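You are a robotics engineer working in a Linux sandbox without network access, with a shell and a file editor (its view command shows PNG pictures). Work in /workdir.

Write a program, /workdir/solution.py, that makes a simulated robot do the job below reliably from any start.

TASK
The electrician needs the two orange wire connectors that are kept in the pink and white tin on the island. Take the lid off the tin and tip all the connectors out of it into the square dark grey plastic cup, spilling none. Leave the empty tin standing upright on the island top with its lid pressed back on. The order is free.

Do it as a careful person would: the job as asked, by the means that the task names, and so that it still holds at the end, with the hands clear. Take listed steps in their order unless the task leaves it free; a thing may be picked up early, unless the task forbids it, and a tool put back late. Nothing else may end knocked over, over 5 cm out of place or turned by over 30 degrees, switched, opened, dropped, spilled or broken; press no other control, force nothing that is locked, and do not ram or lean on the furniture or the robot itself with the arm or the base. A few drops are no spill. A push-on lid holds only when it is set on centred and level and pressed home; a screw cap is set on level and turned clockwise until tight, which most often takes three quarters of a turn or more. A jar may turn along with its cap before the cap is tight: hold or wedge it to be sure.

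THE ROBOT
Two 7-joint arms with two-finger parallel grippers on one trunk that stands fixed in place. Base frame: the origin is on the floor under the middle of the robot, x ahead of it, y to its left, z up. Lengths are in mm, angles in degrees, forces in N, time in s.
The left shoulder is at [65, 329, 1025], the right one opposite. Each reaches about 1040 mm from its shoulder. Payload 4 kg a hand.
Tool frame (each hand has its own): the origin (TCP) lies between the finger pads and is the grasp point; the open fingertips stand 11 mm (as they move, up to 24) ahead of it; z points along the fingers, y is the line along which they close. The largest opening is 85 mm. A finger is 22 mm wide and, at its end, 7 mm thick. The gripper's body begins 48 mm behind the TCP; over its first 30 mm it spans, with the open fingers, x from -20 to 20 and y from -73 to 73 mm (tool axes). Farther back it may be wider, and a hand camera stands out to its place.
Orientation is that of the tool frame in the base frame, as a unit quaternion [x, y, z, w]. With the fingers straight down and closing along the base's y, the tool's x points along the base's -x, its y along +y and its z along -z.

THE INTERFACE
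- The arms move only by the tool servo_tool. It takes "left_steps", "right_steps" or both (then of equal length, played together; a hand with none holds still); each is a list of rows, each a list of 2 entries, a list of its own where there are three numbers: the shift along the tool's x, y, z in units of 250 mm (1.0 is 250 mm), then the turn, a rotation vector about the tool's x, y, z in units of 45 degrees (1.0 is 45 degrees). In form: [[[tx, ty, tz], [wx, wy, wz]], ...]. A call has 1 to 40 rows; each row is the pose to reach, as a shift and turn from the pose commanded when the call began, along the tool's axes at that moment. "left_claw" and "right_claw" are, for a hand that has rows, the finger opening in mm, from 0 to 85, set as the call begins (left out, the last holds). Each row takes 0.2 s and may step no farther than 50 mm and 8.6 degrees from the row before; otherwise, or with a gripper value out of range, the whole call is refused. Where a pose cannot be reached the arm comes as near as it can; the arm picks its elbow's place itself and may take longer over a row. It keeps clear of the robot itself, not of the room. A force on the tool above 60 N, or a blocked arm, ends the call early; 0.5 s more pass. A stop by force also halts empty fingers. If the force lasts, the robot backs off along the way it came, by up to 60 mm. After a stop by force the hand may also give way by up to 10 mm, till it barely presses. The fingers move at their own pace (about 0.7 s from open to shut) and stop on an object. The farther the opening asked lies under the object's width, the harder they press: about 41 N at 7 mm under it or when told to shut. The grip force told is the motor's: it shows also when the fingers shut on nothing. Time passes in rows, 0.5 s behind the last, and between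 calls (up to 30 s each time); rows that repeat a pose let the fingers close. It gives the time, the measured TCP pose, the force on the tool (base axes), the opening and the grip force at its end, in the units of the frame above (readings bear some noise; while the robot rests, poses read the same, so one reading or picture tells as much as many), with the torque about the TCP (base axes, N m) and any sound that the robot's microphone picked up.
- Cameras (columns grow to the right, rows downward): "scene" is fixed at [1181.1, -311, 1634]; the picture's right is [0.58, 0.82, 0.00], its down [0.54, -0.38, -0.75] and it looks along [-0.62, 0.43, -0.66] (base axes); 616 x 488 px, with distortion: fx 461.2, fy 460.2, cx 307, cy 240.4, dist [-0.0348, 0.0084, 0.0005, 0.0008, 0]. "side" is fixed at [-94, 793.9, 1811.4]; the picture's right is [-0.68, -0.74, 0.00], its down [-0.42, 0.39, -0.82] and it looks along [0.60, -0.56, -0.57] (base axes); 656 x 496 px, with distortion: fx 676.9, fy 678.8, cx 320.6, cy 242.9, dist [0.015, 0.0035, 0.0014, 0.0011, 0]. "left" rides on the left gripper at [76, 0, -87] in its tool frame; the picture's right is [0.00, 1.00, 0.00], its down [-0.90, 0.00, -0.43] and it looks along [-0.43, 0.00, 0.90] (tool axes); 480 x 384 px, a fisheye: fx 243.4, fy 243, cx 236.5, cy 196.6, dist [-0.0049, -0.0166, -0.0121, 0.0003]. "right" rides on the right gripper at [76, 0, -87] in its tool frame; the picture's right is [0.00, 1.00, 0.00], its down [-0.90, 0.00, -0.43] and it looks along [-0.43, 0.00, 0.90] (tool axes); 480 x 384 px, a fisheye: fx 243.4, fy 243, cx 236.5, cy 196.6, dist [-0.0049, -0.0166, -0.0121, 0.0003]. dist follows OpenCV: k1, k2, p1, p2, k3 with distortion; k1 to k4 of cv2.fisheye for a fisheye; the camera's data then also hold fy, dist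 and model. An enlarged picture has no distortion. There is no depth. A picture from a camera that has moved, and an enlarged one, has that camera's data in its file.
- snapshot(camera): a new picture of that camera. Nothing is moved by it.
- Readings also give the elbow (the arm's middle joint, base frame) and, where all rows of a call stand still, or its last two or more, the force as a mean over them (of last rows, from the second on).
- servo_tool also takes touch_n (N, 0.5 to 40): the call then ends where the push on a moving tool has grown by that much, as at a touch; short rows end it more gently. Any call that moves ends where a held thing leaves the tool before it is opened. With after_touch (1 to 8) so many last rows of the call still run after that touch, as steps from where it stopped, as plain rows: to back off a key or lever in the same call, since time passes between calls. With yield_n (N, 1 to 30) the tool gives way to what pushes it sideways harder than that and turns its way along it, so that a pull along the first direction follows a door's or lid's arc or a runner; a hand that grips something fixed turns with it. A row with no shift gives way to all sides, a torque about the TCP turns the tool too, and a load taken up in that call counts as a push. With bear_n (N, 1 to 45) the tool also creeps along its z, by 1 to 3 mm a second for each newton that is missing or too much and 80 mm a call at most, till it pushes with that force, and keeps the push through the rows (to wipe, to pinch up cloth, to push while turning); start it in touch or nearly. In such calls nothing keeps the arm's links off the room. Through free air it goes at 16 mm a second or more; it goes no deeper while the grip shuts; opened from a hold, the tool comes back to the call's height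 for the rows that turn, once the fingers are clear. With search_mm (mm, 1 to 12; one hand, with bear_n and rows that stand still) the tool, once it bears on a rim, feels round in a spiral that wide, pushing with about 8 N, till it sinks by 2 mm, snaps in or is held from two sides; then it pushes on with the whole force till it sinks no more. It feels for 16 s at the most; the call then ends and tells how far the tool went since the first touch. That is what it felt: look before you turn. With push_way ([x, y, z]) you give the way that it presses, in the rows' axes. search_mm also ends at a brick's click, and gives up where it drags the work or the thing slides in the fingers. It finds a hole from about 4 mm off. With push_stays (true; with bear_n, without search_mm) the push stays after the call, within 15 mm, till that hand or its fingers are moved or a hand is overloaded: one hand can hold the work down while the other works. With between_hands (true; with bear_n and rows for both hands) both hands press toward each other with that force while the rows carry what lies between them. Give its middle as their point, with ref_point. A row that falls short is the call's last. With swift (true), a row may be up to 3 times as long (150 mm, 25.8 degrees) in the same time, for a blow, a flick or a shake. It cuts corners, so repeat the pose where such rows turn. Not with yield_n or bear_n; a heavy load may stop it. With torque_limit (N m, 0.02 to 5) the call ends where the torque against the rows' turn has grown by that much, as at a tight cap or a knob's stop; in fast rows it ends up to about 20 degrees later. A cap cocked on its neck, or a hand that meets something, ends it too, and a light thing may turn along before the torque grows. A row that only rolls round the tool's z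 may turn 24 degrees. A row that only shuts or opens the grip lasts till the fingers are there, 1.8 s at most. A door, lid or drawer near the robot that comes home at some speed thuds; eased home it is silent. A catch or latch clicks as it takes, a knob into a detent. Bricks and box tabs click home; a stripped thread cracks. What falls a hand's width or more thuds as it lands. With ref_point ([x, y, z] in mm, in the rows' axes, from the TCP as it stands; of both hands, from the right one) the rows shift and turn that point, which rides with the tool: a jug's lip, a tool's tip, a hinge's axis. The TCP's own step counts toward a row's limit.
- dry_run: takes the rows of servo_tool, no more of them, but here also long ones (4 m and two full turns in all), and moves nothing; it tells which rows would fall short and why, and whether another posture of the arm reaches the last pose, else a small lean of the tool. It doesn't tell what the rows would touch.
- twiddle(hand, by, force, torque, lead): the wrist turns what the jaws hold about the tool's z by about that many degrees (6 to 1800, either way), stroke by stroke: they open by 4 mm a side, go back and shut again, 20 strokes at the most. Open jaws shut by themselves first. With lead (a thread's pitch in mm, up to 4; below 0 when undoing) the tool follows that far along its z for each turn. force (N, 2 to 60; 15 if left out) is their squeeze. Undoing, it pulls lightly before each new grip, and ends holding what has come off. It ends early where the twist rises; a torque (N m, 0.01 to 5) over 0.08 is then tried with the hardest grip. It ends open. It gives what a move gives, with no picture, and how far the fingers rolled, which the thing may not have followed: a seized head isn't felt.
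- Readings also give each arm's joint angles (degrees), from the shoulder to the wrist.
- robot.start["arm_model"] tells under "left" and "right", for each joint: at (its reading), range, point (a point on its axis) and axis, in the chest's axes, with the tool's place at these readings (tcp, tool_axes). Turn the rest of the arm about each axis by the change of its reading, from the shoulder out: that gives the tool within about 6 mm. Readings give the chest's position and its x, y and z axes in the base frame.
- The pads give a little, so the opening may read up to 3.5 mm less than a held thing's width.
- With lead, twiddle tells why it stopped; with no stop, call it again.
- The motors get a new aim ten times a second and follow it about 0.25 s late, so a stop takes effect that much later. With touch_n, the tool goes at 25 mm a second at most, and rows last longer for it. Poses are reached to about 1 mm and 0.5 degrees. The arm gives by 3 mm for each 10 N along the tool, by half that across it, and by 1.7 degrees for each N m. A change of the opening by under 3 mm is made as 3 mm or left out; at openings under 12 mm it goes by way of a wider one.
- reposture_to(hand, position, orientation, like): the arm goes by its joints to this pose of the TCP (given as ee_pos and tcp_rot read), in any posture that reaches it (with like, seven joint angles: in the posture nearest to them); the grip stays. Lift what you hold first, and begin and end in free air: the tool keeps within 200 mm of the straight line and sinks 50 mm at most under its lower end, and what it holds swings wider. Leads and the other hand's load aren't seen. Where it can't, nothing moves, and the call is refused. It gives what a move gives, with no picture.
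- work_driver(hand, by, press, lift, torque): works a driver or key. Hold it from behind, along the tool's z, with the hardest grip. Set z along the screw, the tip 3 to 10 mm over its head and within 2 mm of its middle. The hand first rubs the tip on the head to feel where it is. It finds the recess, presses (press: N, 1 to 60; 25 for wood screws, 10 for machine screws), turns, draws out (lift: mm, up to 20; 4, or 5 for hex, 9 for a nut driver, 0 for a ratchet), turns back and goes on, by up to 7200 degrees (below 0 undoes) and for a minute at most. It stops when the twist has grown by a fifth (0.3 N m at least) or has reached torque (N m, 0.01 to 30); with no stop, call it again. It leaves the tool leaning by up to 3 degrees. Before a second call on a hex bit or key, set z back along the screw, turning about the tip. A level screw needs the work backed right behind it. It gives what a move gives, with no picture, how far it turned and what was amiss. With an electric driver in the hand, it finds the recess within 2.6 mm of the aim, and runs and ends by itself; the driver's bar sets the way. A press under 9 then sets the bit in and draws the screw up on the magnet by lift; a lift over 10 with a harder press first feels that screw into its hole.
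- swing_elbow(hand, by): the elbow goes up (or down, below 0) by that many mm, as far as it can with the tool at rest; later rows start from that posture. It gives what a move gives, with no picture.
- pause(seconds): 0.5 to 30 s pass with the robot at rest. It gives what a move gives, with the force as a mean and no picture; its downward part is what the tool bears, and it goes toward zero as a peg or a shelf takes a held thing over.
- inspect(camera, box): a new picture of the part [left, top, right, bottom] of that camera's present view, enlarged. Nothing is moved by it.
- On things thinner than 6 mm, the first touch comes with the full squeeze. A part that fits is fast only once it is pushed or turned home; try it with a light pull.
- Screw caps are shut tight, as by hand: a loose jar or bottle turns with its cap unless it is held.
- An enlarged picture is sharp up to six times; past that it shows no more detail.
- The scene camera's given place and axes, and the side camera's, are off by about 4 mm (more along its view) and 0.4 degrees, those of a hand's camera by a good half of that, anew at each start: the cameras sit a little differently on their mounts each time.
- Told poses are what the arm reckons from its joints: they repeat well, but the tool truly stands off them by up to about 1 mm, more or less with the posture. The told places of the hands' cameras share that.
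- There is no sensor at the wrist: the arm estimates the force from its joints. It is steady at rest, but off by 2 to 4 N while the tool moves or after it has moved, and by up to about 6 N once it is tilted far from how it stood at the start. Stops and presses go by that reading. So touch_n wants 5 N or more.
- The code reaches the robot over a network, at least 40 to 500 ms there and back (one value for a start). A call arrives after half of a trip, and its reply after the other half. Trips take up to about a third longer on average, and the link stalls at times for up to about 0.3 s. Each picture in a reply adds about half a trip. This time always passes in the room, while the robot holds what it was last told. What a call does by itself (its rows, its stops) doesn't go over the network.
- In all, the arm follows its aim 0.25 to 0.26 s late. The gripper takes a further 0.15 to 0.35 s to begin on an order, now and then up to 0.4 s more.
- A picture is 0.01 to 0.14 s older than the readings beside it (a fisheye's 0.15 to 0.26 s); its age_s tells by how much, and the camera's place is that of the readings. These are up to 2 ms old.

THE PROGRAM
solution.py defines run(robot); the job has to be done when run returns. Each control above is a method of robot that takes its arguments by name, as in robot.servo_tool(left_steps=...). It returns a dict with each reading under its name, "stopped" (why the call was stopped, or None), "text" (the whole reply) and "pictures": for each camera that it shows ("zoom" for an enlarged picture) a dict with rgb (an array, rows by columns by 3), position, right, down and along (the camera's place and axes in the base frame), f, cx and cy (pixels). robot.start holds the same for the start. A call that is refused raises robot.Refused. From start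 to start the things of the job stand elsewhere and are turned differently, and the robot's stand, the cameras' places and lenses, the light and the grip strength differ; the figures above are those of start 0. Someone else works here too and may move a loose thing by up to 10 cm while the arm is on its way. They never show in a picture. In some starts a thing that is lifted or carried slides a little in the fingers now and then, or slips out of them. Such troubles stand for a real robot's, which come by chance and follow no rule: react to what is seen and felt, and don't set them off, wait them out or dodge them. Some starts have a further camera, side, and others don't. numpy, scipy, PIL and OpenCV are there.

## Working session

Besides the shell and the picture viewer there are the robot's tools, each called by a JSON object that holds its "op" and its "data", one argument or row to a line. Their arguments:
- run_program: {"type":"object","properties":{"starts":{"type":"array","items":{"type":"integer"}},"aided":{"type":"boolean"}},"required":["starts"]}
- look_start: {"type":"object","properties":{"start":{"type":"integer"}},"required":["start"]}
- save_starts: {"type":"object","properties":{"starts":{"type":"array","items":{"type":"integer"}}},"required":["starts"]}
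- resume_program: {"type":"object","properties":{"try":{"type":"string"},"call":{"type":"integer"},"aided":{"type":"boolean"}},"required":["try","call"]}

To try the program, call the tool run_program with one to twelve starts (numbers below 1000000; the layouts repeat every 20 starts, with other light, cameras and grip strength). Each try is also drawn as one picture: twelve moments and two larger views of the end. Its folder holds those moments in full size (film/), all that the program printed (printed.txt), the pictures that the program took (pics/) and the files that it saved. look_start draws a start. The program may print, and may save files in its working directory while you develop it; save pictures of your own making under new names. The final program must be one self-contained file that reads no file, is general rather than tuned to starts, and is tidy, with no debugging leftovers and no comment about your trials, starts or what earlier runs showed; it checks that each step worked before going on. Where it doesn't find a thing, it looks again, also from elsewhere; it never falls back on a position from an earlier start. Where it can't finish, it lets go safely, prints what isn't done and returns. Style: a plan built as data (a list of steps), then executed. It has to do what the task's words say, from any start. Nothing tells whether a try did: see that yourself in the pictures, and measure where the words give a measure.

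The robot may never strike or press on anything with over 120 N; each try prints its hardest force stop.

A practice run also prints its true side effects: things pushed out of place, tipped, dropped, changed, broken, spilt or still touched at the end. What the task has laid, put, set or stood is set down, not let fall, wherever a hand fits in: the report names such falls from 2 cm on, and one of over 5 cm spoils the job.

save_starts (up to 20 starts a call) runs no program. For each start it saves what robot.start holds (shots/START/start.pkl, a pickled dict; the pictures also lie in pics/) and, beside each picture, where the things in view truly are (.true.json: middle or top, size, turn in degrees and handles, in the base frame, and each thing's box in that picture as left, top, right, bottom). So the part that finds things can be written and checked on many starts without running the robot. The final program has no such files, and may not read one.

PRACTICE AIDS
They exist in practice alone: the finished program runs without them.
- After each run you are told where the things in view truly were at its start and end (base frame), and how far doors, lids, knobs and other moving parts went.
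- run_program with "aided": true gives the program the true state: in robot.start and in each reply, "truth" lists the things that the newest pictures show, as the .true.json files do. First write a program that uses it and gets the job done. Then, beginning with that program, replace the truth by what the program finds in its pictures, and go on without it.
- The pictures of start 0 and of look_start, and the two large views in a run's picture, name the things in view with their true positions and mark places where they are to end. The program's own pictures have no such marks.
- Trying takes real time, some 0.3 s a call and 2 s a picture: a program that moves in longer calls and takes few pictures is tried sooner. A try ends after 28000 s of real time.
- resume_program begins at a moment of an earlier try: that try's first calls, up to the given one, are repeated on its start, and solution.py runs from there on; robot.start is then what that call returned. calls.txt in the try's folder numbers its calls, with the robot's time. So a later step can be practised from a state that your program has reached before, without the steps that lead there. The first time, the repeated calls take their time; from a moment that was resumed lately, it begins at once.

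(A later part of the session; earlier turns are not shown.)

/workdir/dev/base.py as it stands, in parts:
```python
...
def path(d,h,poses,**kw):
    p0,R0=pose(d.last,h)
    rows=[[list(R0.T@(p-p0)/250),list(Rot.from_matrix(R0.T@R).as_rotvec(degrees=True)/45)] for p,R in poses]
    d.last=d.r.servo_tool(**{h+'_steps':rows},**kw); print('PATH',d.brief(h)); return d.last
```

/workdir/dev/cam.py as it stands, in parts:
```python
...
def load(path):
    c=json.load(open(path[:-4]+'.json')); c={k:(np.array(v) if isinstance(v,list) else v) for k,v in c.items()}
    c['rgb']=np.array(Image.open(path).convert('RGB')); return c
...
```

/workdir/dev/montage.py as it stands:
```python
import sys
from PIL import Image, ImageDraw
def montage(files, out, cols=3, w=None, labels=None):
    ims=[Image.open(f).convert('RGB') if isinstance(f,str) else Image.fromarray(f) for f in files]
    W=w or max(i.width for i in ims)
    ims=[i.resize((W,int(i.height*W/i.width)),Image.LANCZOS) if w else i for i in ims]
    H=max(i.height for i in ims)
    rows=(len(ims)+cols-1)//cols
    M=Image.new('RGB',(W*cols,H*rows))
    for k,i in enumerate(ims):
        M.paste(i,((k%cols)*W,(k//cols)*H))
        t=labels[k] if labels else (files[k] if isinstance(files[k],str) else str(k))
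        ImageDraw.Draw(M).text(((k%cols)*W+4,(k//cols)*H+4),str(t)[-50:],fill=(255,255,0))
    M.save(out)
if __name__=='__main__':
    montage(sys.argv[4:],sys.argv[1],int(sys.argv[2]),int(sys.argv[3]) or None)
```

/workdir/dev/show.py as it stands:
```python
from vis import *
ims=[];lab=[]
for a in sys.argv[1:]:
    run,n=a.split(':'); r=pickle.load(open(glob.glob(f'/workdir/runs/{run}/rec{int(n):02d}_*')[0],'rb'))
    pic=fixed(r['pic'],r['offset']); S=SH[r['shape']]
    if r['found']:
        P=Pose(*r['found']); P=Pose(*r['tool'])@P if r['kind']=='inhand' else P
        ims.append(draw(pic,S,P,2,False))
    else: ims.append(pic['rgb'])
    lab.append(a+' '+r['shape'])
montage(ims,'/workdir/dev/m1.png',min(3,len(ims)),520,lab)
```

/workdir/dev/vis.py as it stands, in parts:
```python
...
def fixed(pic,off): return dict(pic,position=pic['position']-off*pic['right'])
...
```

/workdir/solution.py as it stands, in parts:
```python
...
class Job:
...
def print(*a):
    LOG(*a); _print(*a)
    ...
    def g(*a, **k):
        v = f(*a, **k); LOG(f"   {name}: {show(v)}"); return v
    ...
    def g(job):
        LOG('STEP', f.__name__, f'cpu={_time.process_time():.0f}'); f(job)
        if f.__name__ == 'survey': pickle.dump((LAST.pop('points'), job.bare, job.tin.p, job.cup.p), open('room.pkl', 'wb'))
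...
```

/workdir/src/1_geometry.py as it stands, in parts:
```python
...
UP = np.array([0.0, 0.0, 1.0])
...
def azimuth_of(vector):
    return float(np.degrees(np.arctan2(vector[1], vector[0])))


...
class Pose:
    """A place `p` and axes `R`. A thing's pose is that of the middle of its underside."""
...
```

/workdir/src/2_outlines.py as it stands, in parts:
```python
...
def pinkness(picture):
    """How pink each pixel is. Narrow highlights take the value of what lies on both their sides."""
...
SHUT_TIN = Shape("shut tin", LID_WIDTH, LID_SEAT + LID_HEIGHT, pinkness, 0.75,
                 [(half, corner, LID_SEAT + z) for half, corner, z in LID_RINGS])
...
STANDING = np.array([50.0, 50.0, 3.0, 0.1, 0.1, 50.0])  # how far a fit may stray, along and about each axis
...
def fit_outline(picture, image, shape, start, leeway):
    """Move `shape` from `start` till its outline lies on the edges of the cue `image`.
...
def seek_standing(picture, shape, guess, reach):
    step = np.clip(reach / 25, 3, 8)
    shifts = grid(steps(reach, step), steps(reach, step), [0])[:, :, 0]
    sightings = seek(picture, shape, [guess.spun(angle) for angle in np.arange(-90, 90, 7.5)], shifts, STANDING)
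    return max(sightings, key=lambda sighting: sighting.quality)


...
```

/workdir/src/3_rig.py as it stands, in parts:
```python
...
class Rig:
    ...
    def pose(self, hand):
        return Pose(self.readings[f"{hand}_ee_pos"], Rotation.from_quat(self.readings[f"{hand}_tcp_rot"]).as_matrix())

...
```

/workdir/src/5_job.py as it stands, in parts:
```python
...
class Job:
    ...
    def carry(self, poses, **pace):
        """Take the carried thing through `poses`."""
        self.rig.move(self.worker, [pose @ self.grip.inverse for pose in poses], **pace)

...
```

```bash
cd /workdir; cat > dev/seat2.py <<'E'
import glob,re,pickle,sys,numpy as np
sys.path.insert(0,'.')
import solution as s
rows=[]
for d in sorted(glob.glob('runs/01[2-9]*/log.txt')):
    L=open(d).read().split('\n'); step=None; prev=None; loc=None; inh=None; pull=None
    for l in L:
        if l.startswith('STEP'): step=l.split()[1]
        if step=='pull_lid' and 'thing=' in l: pull=eval(l.split('thing=')[-1])
        if step=='set_lid_on':
            if 'locate open tin' in l: loc=l
            if 'in_hand' in l: inh=l
            if 'touch_n' in l:
                P=lambda l:np.array(eval(re.search(r' p=(\[[^\]]*\])',l).group(1)))
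                tz=eval(re.search(r'tin: (\[[^\]]*\])',loc).group(1)); g=eval(inh.split('thing=')[-1])
                yaw=float(re.search(r' y(-?[\d.]+) q',loc).group(1))
                print(d[5:17],'drift',np.round((P(l)-P(prev))[:2],1),'tinz',tz[2],'zest',g[2],'pullz',pull[2],'toolz',P(l)[2])
                rows.append([*(P(l)-P(prev))[:2],tz[2],g[2],pull[2]])
            if ' ser ' in l: prev=l
r=np.array(rows); print(r.mean(0),r.std(0)); print(np.round(np.corrcoef(r[:,2:].T),2))
E
python dev/seat2.py | tail -45; rm -f log.txt; python dev/show.py 019_start170:24 019_start170:25 019_start170:26 019_start170:27 | tail -3
```

```text
012_start100 drift [1.  0.1] tinz 891.2 zest 11.2 pullz 11.0 toolz 1001.5
012_start101 drift [-0.5 -0.1] tinz 889.5 zest 13.0 pullz 11.0 toolz 1001.5
012_start105 drift [-0.3 -1.3] tinz 891.3 zest 12.3 pullz 11.6 toolz 1002.2
012_start109 drift [ 0.8 -0.9] tinz 889.2 zest 14.0 pullz 12.8 toolz 1001.9
012_start112 drift [-0.7  0.2] tinz 894.4 zest 7.9 pullz 7.6 toolz 1002.1
012_start116 drift [ 0.6 -0.8] tinz 894.8 zest 7.4 pullz 6.7 toolz 1002.2
013_start122 drift [ 0.8 -0.1] tinz 888.8 zest 14.9 pullz 14.0 toolz 1001.9
013_start124 drift [-0.3 -0.9] tinz 891.0 zest 17.8 pullz 10.5 toolz 1007.5
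013_start126 drift [-0.6 -0.1] tinz 894.4 zest 9.0 pullz 7.5 toolz 1002.4
013_start128 drift [0.9 0.4] tinz 888.1 zest 16.3 pullz 14.5 toolz 1001.9
013_start130 drift [0.6 0.2] tinz 889.5 zest 12.6 pullz 12.5 toolz 1001.9
013_start131 drift [ 0.4 -0.2] tinz 889.3 zest 14.2 pullz 14.1 toolz 1002.0
013_start133 drift [-0.3  0.1] tinz 890.4 zest 11.4 pullz 11.0 toolz 1001.2
013_start134 drift [0.6 0.3] tinz 892.0 zest 11.2 pullz 9.4 toolz 1002.3
013_start135 drift [ 0.  -0.3] tinz 891.1 zest 11.8 pullz 11.0 toolz 1001.1
013_start137 drift [0.1 0. ] tinz 892.2 zest 11.5 pullz 10.2 toolz 1001.9
013_start139 drift [ 1.  -0.7] tinz 894.0 zest 9.3 pullz 6.8 toolz 1001.7
014_start127 drift [-0.5 -0.3] tinz 889.6 zest 14.7 pullz 12.5 toolz 1002.5
014_start128 drift [0.8 0. ] tinz 888.1 zest 16.2 pullz 15.0 toolz 1001.8
015_start122 drift [-0.9 -0.4] tinz 888.8 zest 14.4 pullz 13.6 toolz 1001.6
015_start139 drift [0.2 0.6] tinz 893.7 zest 9.3 pullz 13.8 toolz 1001.8
016_start141 drift [-0.3 -0.4] tinz 887.3 zest 16.4 pullz 16.4 toolz 1002.1
016_start142 drift [ 1.2 -0.5] tinz 893.6 zest 9.4 pullz 8.4 toolz 1001.9
016_start143 drift [-0.2  0. ] tinz 893.7 zest 9.9 pullz 8.4 toolz 1014.8
016_start143 drift [0.7 0. ] tinz 894.1 zest 9.8 pullz 8.4 toolz 1002.4
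016_start147 drift [0.2 0.1] tinz 890.7 zest 14.1 pullz 11.7 toolz 1004.3
016_start155 drift [ 0.2 -1.1] tinz 887.9 zest 16.3 pullz 13.9 toolz 1002.4
018_start163 drift [-0.7 -0.7] tinz 889.3 zest 13.8 pullz 12.4 toolz 1001.9
018_start166 drift [ 0.  -0.2] tinz 890.6 zest 13.3 pullz 12.0 toolz 1008.7
019_start160 drift [0.2 0.4] tinz 893.1 zest 10.1 pullz 9.2 toolz 1001.7
019_start161 drift [ 0.8 -0.5] tinz 894.7 zest 9.2 pullz 7.2 toolz 1002.2
019_start162 drift [0. 0.] tinz 888.0 zest 16.0 pullz 14.3 toolz 1001.9
019_start164 drift [0.1 0.2] tinz 893.8 zest 9.0 pullz 7.7 toolz 1001.7
019_start165 drift [0.1 0.3] tinz 891.7 zest 11.9 pullz 9.7 toolz 1002.4
019_start167 drift [0.7 0.2] tinz 887.0 zest 14.6 pullz 13.4 toolz 1001.3
019_start168 drift [ 0.6 -0.4] tinz 891.6 zest 11.6 pullz 11.3 toolz 1001.9
019_start169 drift [-0.1 -0.1] tinz 887.8 zest 15.0 pullz 13.2 toolz 1002.0
019_start170 drift [ 0.2 -1.1] tinz 891.7 zest 10.7 pullz 9.8 toolz 1007.7
[ 1.94736842e-01 -2.10526316e-01  8.91000000e+02  1.24078947e+01
  1.11710526e+01] [0.54383984 0.45871071 2.34240093 2.69476897 2.54650513]
[[ 1.   -0.9  -0.9 ]
 [-0.9   1.    0.83]
 [-0.9   0.83  1.  ]]
```

```bash
cd /workdir; cat dev/show.py; ls -t dev/*.png | head -3
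```

```text
from vis import *
ims=[];lab=[]
for a in sys.argv[1:]:
    run,n=a.split(':'); r=pickle.load(open(glob.glob(f'/workdir/runs/{run}/rec{int(n):02d}_*')[0],'rb'))
    pic=fixed(r['pic'],r['offset']); S=SH[r['shape']]
    if r['found']:
        P=Pose(*r['found']); P=Pose(*r['tool'])@P if r['kind']=='inhand' else P
        ims.append(draw(pic,S,P,2,False))
    else: ims.append(pic['rgb'])
    lab.append(a+' '+r['shape'])
montage(ims,'/workdir/dev/m1.png',min(3,len(ims)),520,lab)
dev/m1.png
dev/m2.png
```

View /workdir/dev/m1.png

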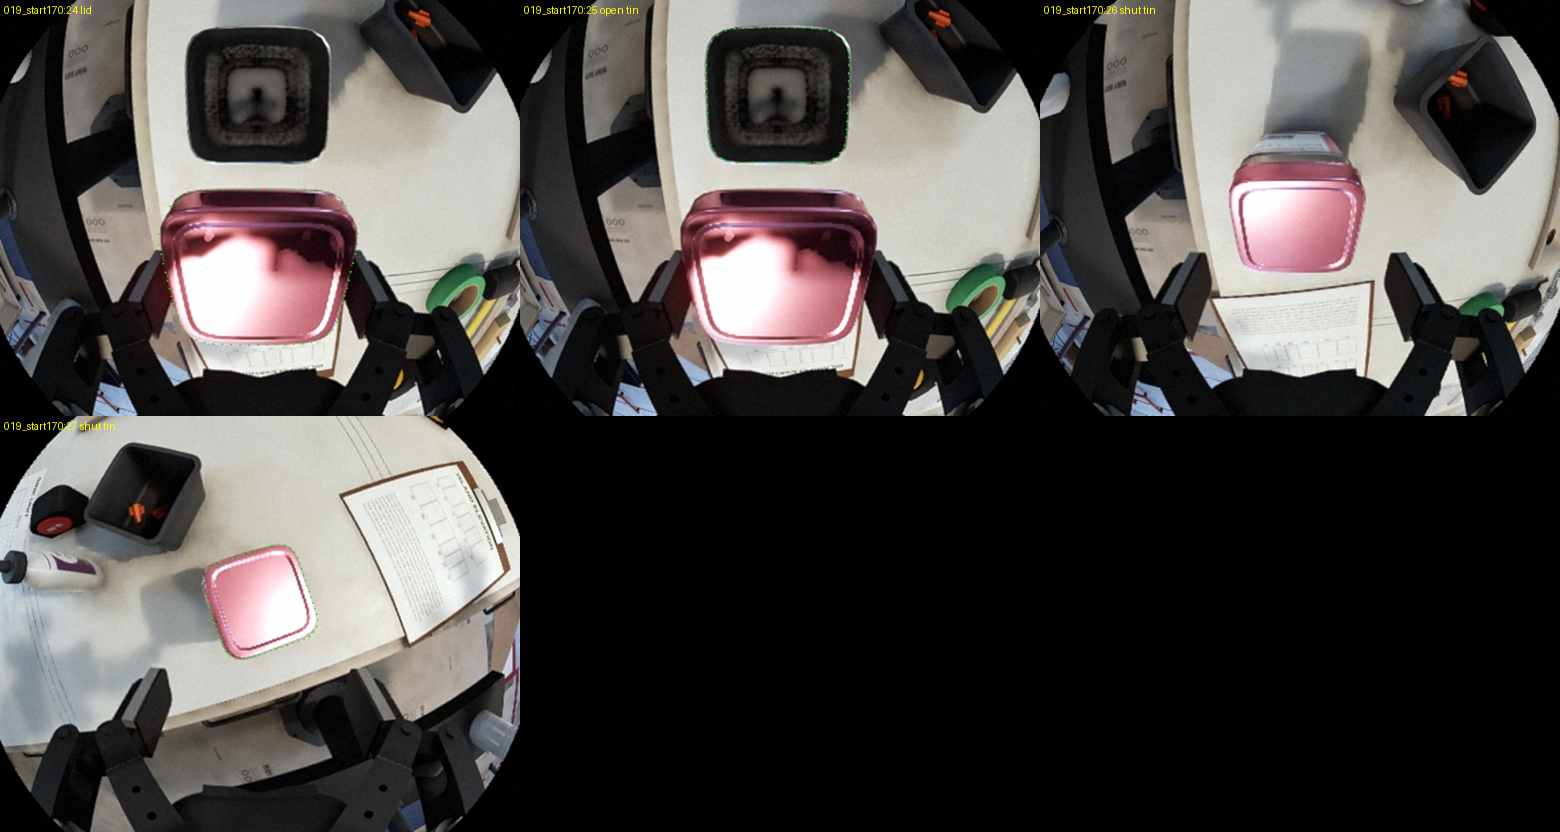

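```bash
cd /workdir/dev; cat vis.py | head -40; cat > lean.py <<'E'
from vis import *
LEANING=np.array([50,50,6,10,10,50.])
def top(s): return s.pose.carry(s.shape.height*UP)
def lean(P): return np.degrees(np.arccos(P.R[2,2]))
import itertools
out=[]
for f in sorted(glob.glob('/workdir/runs/019_start170/rec*locate*'))+sorted(glob.glob('/workdir/runs/019_start16*/rec*locate*')):
    r=pickle.load(open(f,'rb'))
    if r['shape']!='shut tin': continue
    pic=fixed(r['pic'],r['offset']); s=seek_standing(pic,SHUT_TIN,Pose(*r['guess']),40)
    if r['zoom'] is None: print(f,'nozoom',s.quality); continue
    z=fixed(r['zoom'],r['offset']); im=pinkness(z)
    a=fit_outline(z,im,SHUT_TIN,s.pose,STANDING); b=fit_outline(z,im,SHUT_TIN,a.pose,LEANING)
    t=r['truth']['lid']
    print(f[14:32],f"h={pic['position'][2]-1006:.0f} q {s.quality:.2f} {a.quality:.2f} {b.quality:.2f} lean {lean(b.pose):.1f} az {azimuth_of(b.pose.R[:,2]):.0f} true t{t['tilt']} top_a",np.round(top(a)-t['centre'],1),'top_b',np.round(top(b)-t['centre'],1))
E
python lean.py
```

```text
import sys,time; sys.path.insert(0,'/workdir/dev')
from recs import *
from montage import montage
import os
for _n in ('1_geometry.py','2_outlines.py','2_scene.py','4_room.py'):
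    if os.path.exists('/workdir/src/'+_n): exec(compile(open('/workdir/src/'+_n).read(),_n,'exec'))
np.set_printoptions(precision=1,suppress=True,linewidth=200)
SH={s.name:s for s in(LID,SHUT_TIN,OPEN_TIN,CUP,FALLEN_TIN)}
NM={'cup':'parts cup','shut tin':'tea tin','open tin':'tea tin','lid':'lid'}
def tpose(r):
    t=r['truth'][NM[r['shape']]]
    if r['shape']=='shut tin': t=dict(r['truth']['lid'],foot_top_z=[890])
    return standing(*t['centre'][:2],t['yaw'],890)
def calib(run):
    S=list(recs('runs/'+run,'survey')); return pad_offset([r['pic'] for r in S],Pose(*S[-1]['tool']))
def fixed(pic,off): return dict(pic,position=pic['position']-off*pic['right'])
def draw(pic,shape,pose,scale=2,crop=True):
    im=cv2.resize(pic['rgb'],None,fx=scale,fy=scale,interpolation=cv2.INTER_CUBIC)
    px=(project(pic,pose.carry(shape.outline(pose,pic)))+.5)*scale-.5
    px=px[np.isfinite(px).all(1)]
    for u,v in px: cv2.circle(im,(int(u*8),int(v*8)),9,(0,255,0),-1,cv2.LINE_AA,3)
    if crop and len(px):
        c=(px.min(0)+px.max(0))/2; h=int(np.ptp(px,axis=0).max()*.62)
        im=cv2.getRectSubPix(im,(2*h,2*h),tuple(map(float,c)))
    return im
019_start170/rec01 h=324 q 1.00 1.00 1.00 lean 1.9 az 173 true t0 top_a [-0.3 -1.6 11.3] top_b [-0.7 -1.6 12. ]
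019_start170/rec02 h=204 q 0.95 1.00 1.00 lean 0.4 az 104 true t0 top_a [-0.1 -0.5 11.2] top_b [-0.1 -0.4 11.3]
019_start170/rec03 h=175 q 0.92 0.97 0.97 lean 0.3 az -9 true t0 top_a [-0.3 -0.4 11. ] top_b [-0.3 -0.5 11. ]
019_start170/rec04 h=175 q 0.85 0.97 0.98 lean 0.5 az 1 true t0 top_a [-0.4 -0.4 11. ] top_b [-0.3 -0.4 11. ]
019_start170/rec05 h=175 q 0.83 0.98 0.98 lean 1.2 az -13 true t0 top_a [-0.4 -0.3 11.4] top_b [-0.2 -0.4 11.3]
019_start170/rec06 h=175 q 0.73 1.00 1.00 lean 0.9 az -41 true t0 top_a [-0.4 -0.3 11. ] top_b [-0.2 -0.5 11. ]
019_start170/rec26 h=142 q 0.60 0.55 0.98 lean 11.4 az -92 true t13 top_a [-3.1 -4.8 -1.9] top_b [ 0.2 -2.   9.9]
019_start170/rec27 h=204 q 0.80 0.80 1.00 lean 7.1 az -88 true t13 top_a [ 0.4 -0.   8.1] top_b [ 0.6 -1.5 10.5]
019_start170/rec28 h=134 q 0.72 0.60 1.00 lean 12.3 az -87 true t13 top_a [ 0.6 -0.1  7.6] top_b [ 0.8 -3.1  9.8]
019_start170/rec29 h=202 q 0.78 0.77 1.00 lean 7.4 az -87 true t13 top_a [0.4 0.1 7.9] top_b [ 0.6 -1.4 10.3]
019_start170/rec30 h=135 q 0.73 0.63 0.97 lean 12.2 az -87 true t13 top_a [0.7 0.2 7.5] top_b [ 0.9 -2.8  9.6]
019_start170/rec31 h=204 q 0.75 0.77 1.00 lean 7.4 az -87 true t13 top_a [ 0.4 -0.   8.1] top_b [ 0.6 -1.5 10.5]
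019_start170/rec32 h=134 q 0.72 0.57 0.97 lean 12.4 az -87 true t13 top_a [0.2 0.  7.4] top_b [ 0.7 -2.9  9.6]
019_start170/rec33 h=204 q 0.82 0.73 0.98 lean 7.6 az -87 true t13 top_a [ 0.6 -0.2  7.9] top_b [ 0.8 -1.7 10.3]
019_start170/rec34 h=135 q 0.70 0.58 0.98 lean 12.1 az -87 true t13 top_a [0.6 0.  7.4] top_b [ 1.  -2.8  9.6]
019_start170/rec35 h=204 q 0.78 0.78 1.00 lean 7.7 az -87 true t13 top_a [ 0.5 -0.1  7.6] top_b [ 0.7 -1.6 10.1]
019_start170/rec36 h=134 q 0.70 0.55 0.98 lean 12.2 az -87 true t13 top_a [0.3 0.1 8. ] top_b [ 0.7 -2.8 10.1]
019_start170/rec37 h=204 q 0.78 0.75 1.00 lean 7.3 az -87 true t13 top_a [ 0.4 -0.   7.9] top_b [ 0.6 -1.4 10.3]
019_start170/rec38 h=134 q 0.70 0.62 0.97 lean 12.4 az -87 true t13 top_a [0.7 0.  7.6] top_b [ 1.  -3.   9.7]
019_start170/rec39 h=203 q 0.80 0.75 0.98 lean 7.6 az -87 true t13 top_a [ 0.5 -0.1  7.8] top_b [ 0.8 -1.6 10.2]
019_start170/rec40 h=135 q 0.72 0.62 0.97 lean 12.5 az -87 true t13 top_a [0.5 0.1 7.6] top_b [ 0.8 -2.9  9.7]
019_start160/rec01 h=324 q 1.00 1.00 1.00 lean 0.3 az -40 true t0 top_a [ 1.7  2.5 13.4] top_b [ 1.7  2.4 13.6]
019_start160/rec02 h=204 q 0.93 1.00 1.00 lean 0.4 az 152 true t0 top_a [ 1.5  0.1 13. ] top_b [ 1.4  0.2 13.1]
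019_start160/rec03 h=175 q 0.83 0.98 0.98 lean 0.5 az -14 true t0 top_a [-0.1  3.6 11.5] top_b [-0.   3.8 12.1]
019_start160/rec04 h=175 q 0.78 0.98 1.00 lean 0.6 az -8 true t0 top_a [-0.2  3.5 11.5] top_b [-0.   3.7 12.1]
019_start160/rec05 h=175 q 0.72 0.97 0.97 lean 1.2 az -32 true t0 top_a [-0.2  4.  12.3] top_b [-0.   3.9 12.4]
019_start160/rec06 h=175 q 0.72 0.98 1.00 lean 1.0 az -24 true t0 top_a [-0.4  3.3 12.4] top_b [-0.2  3.2 12.4]
019_start160/rec33 h=137 q 0.78 1.00 1.00 lean 0.7 az -1 true t0 top_a [-0.   2.8 11.4] top_b [ 0.1  2.9 11.8]
019_start160/rec34 h=140 q 0.78 1.00 1.00 lean 0.7 az -1 true t0 top_a [-0.1  3.6 11.4] top_b [ 0.1  3.8 11.7]
019_start161/rec01 h=324 q 1.00 1.00 1.00 lean 0.5 az 6 true t0 top_a [-0.4 -1.7 14.3] top_b [-0.4 -1.7 14.6]
019_start161/rec02 h=204 q 1.00 1.00 1.00 lean 0.1 az -53 true t0 top_a [ 0.1 -0.2 13.6] top_b [ 0.1 -0.2 13.7]
019_start161/rec03 h=175 q 0.88 0.98 0.98 lean 0.3 az 62 true t0 top_a [-1.   0.7 13.3] top_b [-1.   0.7 13.2]
019_start161/rec04 h=175 q 0.85 0.98 0.98 lean 0.3 az 38 true t0 top_a [-1.   0.7 13.1] top_b [-1.   0.7 13. ]
019_start161/rec05 h=175 q 0.78 0.98 0.98 lean 1.1 az 1 true t0 top_a [-1.   0.9 13.6] top_b [-0.8  0.8 13.5]
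019_start161/rec06 h=175 q 0.82 0.98 0.98 lean 0.6 az -27 true t0 top_a [-0.5  1.  13.2] top_b [-0.4  0.9 13.3]
019_start161/rec26 h=138 q 0.92 1.00 1.00 lean 0.3 az 38 true t0 top_a [-1.   0.8 13.2] top_b [-0.9  0.8 13.1]
019_start161/rec27 h=141 q 0.92 1.00 1.00 lean 0.3 az 44 true t0 top_a [-1.1  0.9 13.2] top_b [-1.   1.  13.1]
019_start162/rec01 h=324 q 0.95 1.00 1.00 lean 1.6 az -123 true t0 top_a [-0.4 -1.1  7.4] top_b [-0.6 -1.3  7.2]
019_start162/rec02 h=204 q 0.95 1.00 1.00 lean 0.6 az 180 true t0 top_a [-0.   0.6  6.7] top_b [-0.2  0.6  6.7]
019_start162/rec03 h=175 q 0.78 0.98 0.98 lean 0.3 az -48 true t0 top_a [-0.7 -0.9  5.8] top_b [-0.7 -1.   5.8]
019_start162/rec04 h=175 q 0.78 0.98 0.98 lean 0.4 az -19 true t0 top_a [-0.8 -0.9  5.8] top_b [-0.7 -1.   5.7]
019_start162/rec05 h=175 q 0.75 0.97 0.98 lean 1.1 az -31 true t0 top_a [-0.8 -0.8  6.2] top_b [-0.6 -0.9  6.2]
019_start162/rec06 h=175 q 0.77 0.98 0.98 lean 1.0 az -49 true t0 top_a [-0.8 -1.4  6.2] top_b [-0.6 -1.6  6.3]
019_start162/rec26 h=137 q 0.83 1.00 1.00 lean 0.4 az 43 true t0 top_a [-0.6 -1.2  6.1] top_b [-0.5 -1.2  6. ]
019_start162/rec27 h=141 q 0.80 1.00 1.00 lean 0.4 az 23 true t0 top_a [-1.2 -1.   6. ] top_b [-1.1 -1.1  5.9]
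019_start164/rec01 h=323 q 1.00 1.00 1.00 lean 2.2 az -176 true t0 top_a [ 6.2 -1.2 14.8] top_b [ 5.7 -1.2 16. ]
019_start164/rec02 h=204 q 1.00 1.00 1.00 lean 0.9 az -172 true t0 top_a [ 5.3 -1.5 15. ] top_b [ 5.2 -1.5 15.1]
019_start164/rec03 h=174 q 0.88 0.90 0.92 lean 0.8 az 175 true t0 top_a [ 7.1  0.2 12.6] top_b [ 6.9  0.2 12.8]
019_start164/rec04 h=174 q 0.97 0.98 0.98 lean 0.9 az -179 true t0 top_a [ 6.9  0.2 12.1] top_b [ 6.7  0.2 12.4]
019_start164/rec05 h=174 q 0.92 0.95 1.00 lean 1.2 az -174 true t0 top_a [ 7.1  0.2 12.4] top_b [ 6.8  0.2 12.7]
019_start164/rec06 h=174 q 0.88 0.97 0.98 lean 1.4 az -169 true t0 top_a [ 6.8  0.1 12.5] top_b [ 6.5 -0.  12.9]
019_start164/rec26 h=136 q 0.98 1.00 1.00 lean 0.5 az 151 true t0 top_a [ 6.5  0.  12.7] top_b [ 6.5  0.  12.8]
019_start164/rec27 h=140 q 0.97 0.98 0.98 lean 0.4 az 161 true t0 top_a [ 6.8 -0.  12.5] top_b [ 6.8 -0.  12.6]
019_start165/rec01 h=324 q 1.00 1.00 1.00 lean 0.4 az -97 true t0 top_a [-0.2  2.7 12.2] top_b [-0.2  2.6 12.4]
019_start165/rec02 h=203 q 0.98 1.00 1.00 lean 0.6 az -151 true t0 top_a [-0.3  0.5 11.2] top_b [-0.4  0.5 11.1]
019_start165/rec03 h=175 q 0.88 1.00 1.00 lean 0.6 az -32 true t0 top_a [-0.8 -0.1 10.4] top_b [-0.8 -0.2 10.4]
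019_start165/rec04 h=175 q 0.85 1.00 1.00 lean 0.5 az -28 true t0 top_a [-0.9  0.1 10.3] top_b [-0.9  0.1 10.3]
019_start165/rec05 h=175 q 0.82 0.97 0.98 lean 1.4 az -19 true t0 top_a [-0.9  0.2 10.5] top_b [-0.7  0.1 10.5]
019_start165/rec06 h=175 q 0.82 1.00 1.00 lean 1.0 az -28 true t0 top_a [-0.7 -0.4 10.7] top_b [-0.5 -0.5 10.7]
019_start165/rec26 h=138 q 0.95 0.98 0.98 lean 0.5 az -147 true t0 top_a [-0.3  0.  10.5] top_b [-0.3 -0.  10.7]
019_start165/rec27 h=141 q 0.97 0.97 0.97 lean 0.7 az -161 true t0 top_a [-0.   0.4 10.5] top_b [-0.1  0.3 10.7]
019_start167/rec01 h=322 q 1.00 1.00 1.00 lean 0.8 az -176 true t0 top_a [-1.1  1.8  7. ] top_b [-1.2  1.8  7. ]
019_start167/rec02 h=203 q 0.98 1.00 1.00 lean 0.2 az -35 true t0 top_a [-0.5  0.   6. ] top_b [-0.5 -0.   6. ]
019_start167/rec03 h=174 q 0.93 0.97 0.97 lean 0.2 az -113 true t0 top_a [-1.4  0.8  7. ] top_b [-1.4  0.8  6.9]
019_start167/rec04 h=174 q 0.93 0.98 0.98 lean 0.2 az 165 true t0 top_a [-1.4  0.9  6.7] top_b [-1.4  0.9  6.7]
019_start167/rec05 h=174 q 0.80 0.97 0.97 lean 0.8 az 144 true t0 top_a [-1.2  0.8  6.9] top_b [-1.4  0.9  7.1]
019_start167/rec06 h=174 q 0.85 0.97 0.98 lean 1.1 az 139 true t0 top_a [-1.5  0.3  6.8] top_b [-1.6  0.4  7.3]
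019_start167/rec26 h=136 q 0.95 1.00 1.00 lean 0.4 az -77 true t0 top_a [-1.2  0.7  6.7] top_b [-1.2  0.6  6.6]
019_start167/rec27 h=140 q 0.93 1.00 1.00 lean 0.1 az -13 true t0 top_a [-1.9  0.5  6.6] top_b [-1.9  0.5  6.5]
019_start168/rec01 h=324 q 1.00 1.00 1.00 lean 1.3 az -164 true t0 top_a [-1.6 -0.4 10.7] top_b [-2.  -0.5 11.2]
019_start168/rec02 h=204 q 1.00 1.00 1.00 lean 0.2 az -111 true t0 top_a [-1.4 -0.1 10.1] top_b [-1.4 -0.1 10.1]
019_start168/rec03 h=175 q 0.82 0.98 0.98 lean 0.2 az 18 true t0 top_a [-0.9 -0.6  9.9] top_b [-0.9 -0.6  9.8]
019_start168/rec04 h=175 q 0.82 0.98 0.98 lean 0.3 az 19 true t0 top_a [-0.9 -0.5 10. ] top_b [-0.8 -0.5  9.8]
019_start168/rec05 h=175 q 0.80 1.00 1.00 lean 0.9 az -8 true t0 top_a [-0.9 -0.4 10.5] top_b [-0.7 -0.5 10.4]
019_start168/rec06 h=175 q 0.78 0.98 0.98 lean 0.6 az -44 true t0 top_a [-0.8 -1.1 10.2] top_b [-0.7 -1.2 10.2]
019_start168/rec26 h=137 q 0.82 1.00 1.00 lean 0.5 az 49 true t0 top_a [-0.6 -0.8 10.1] top_b [-0.5 -0.7  9.9]
019_start168/rec27 h=140 q 0.83 1.00 0.98 lean 0.4 az 64 true t0 top_a [-1.  -0.8  9.8] top_b [-1.  -0.8  9.6]
019_start169/rec01 h=323 q 0.98 1.00 1.00 lean 0.8 az -157 true t0 top_a [0.6 2.  8.1] top_b [0.4 2.  8.5]
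019_start169/rec02 h=205 q 0.98 1.00 1.00 lean 0.4 az -172 true t0 top_a [0.3 1.4 7.7] top_b [0.2 1.4 7.7]
019_start169/rec03 h=174 q 0.80 0.98 0.98 lean 0.6 az -1 true t0 top_a [-1.4  0.4  6.9] top_b [-1.3  0.3  6.8]
019_start169/rec04 h=174 q 0.87 0.98 1.00 lean 0.7 az 1 true t0 top_a [-1.4  0.3  7. ] top_b [-1.2  0.3  6.8]
019_start169/rec05 h=174 q 0.75 0.97 0.97 lean 1.5 az -9 true t0 top_a [-1.3  0.5  7.7] top_b [-1.1  0.4  7.6]
019_start169/rec06 h=174 q 0.70 0.98 0.98 lean 1.2 az -19 true t0 top_a [-1.8 -0.1  7.4] top_b [-1.6 -0.2  7.3]
019_start169/rec26 h=137 q 0.98 0.98 0.98 lean 0.3 az 167 true t0 top_a [0.1 0.8 7.2] top_b [0.  0.8 7.2]
019_start169/rec27 h=141 q 0.98 1.00 1.00 lean 0.7 az 164 true t0 top_a [0.1 0.8 6.9] top_b [-0.1  0.9  7. ]
```

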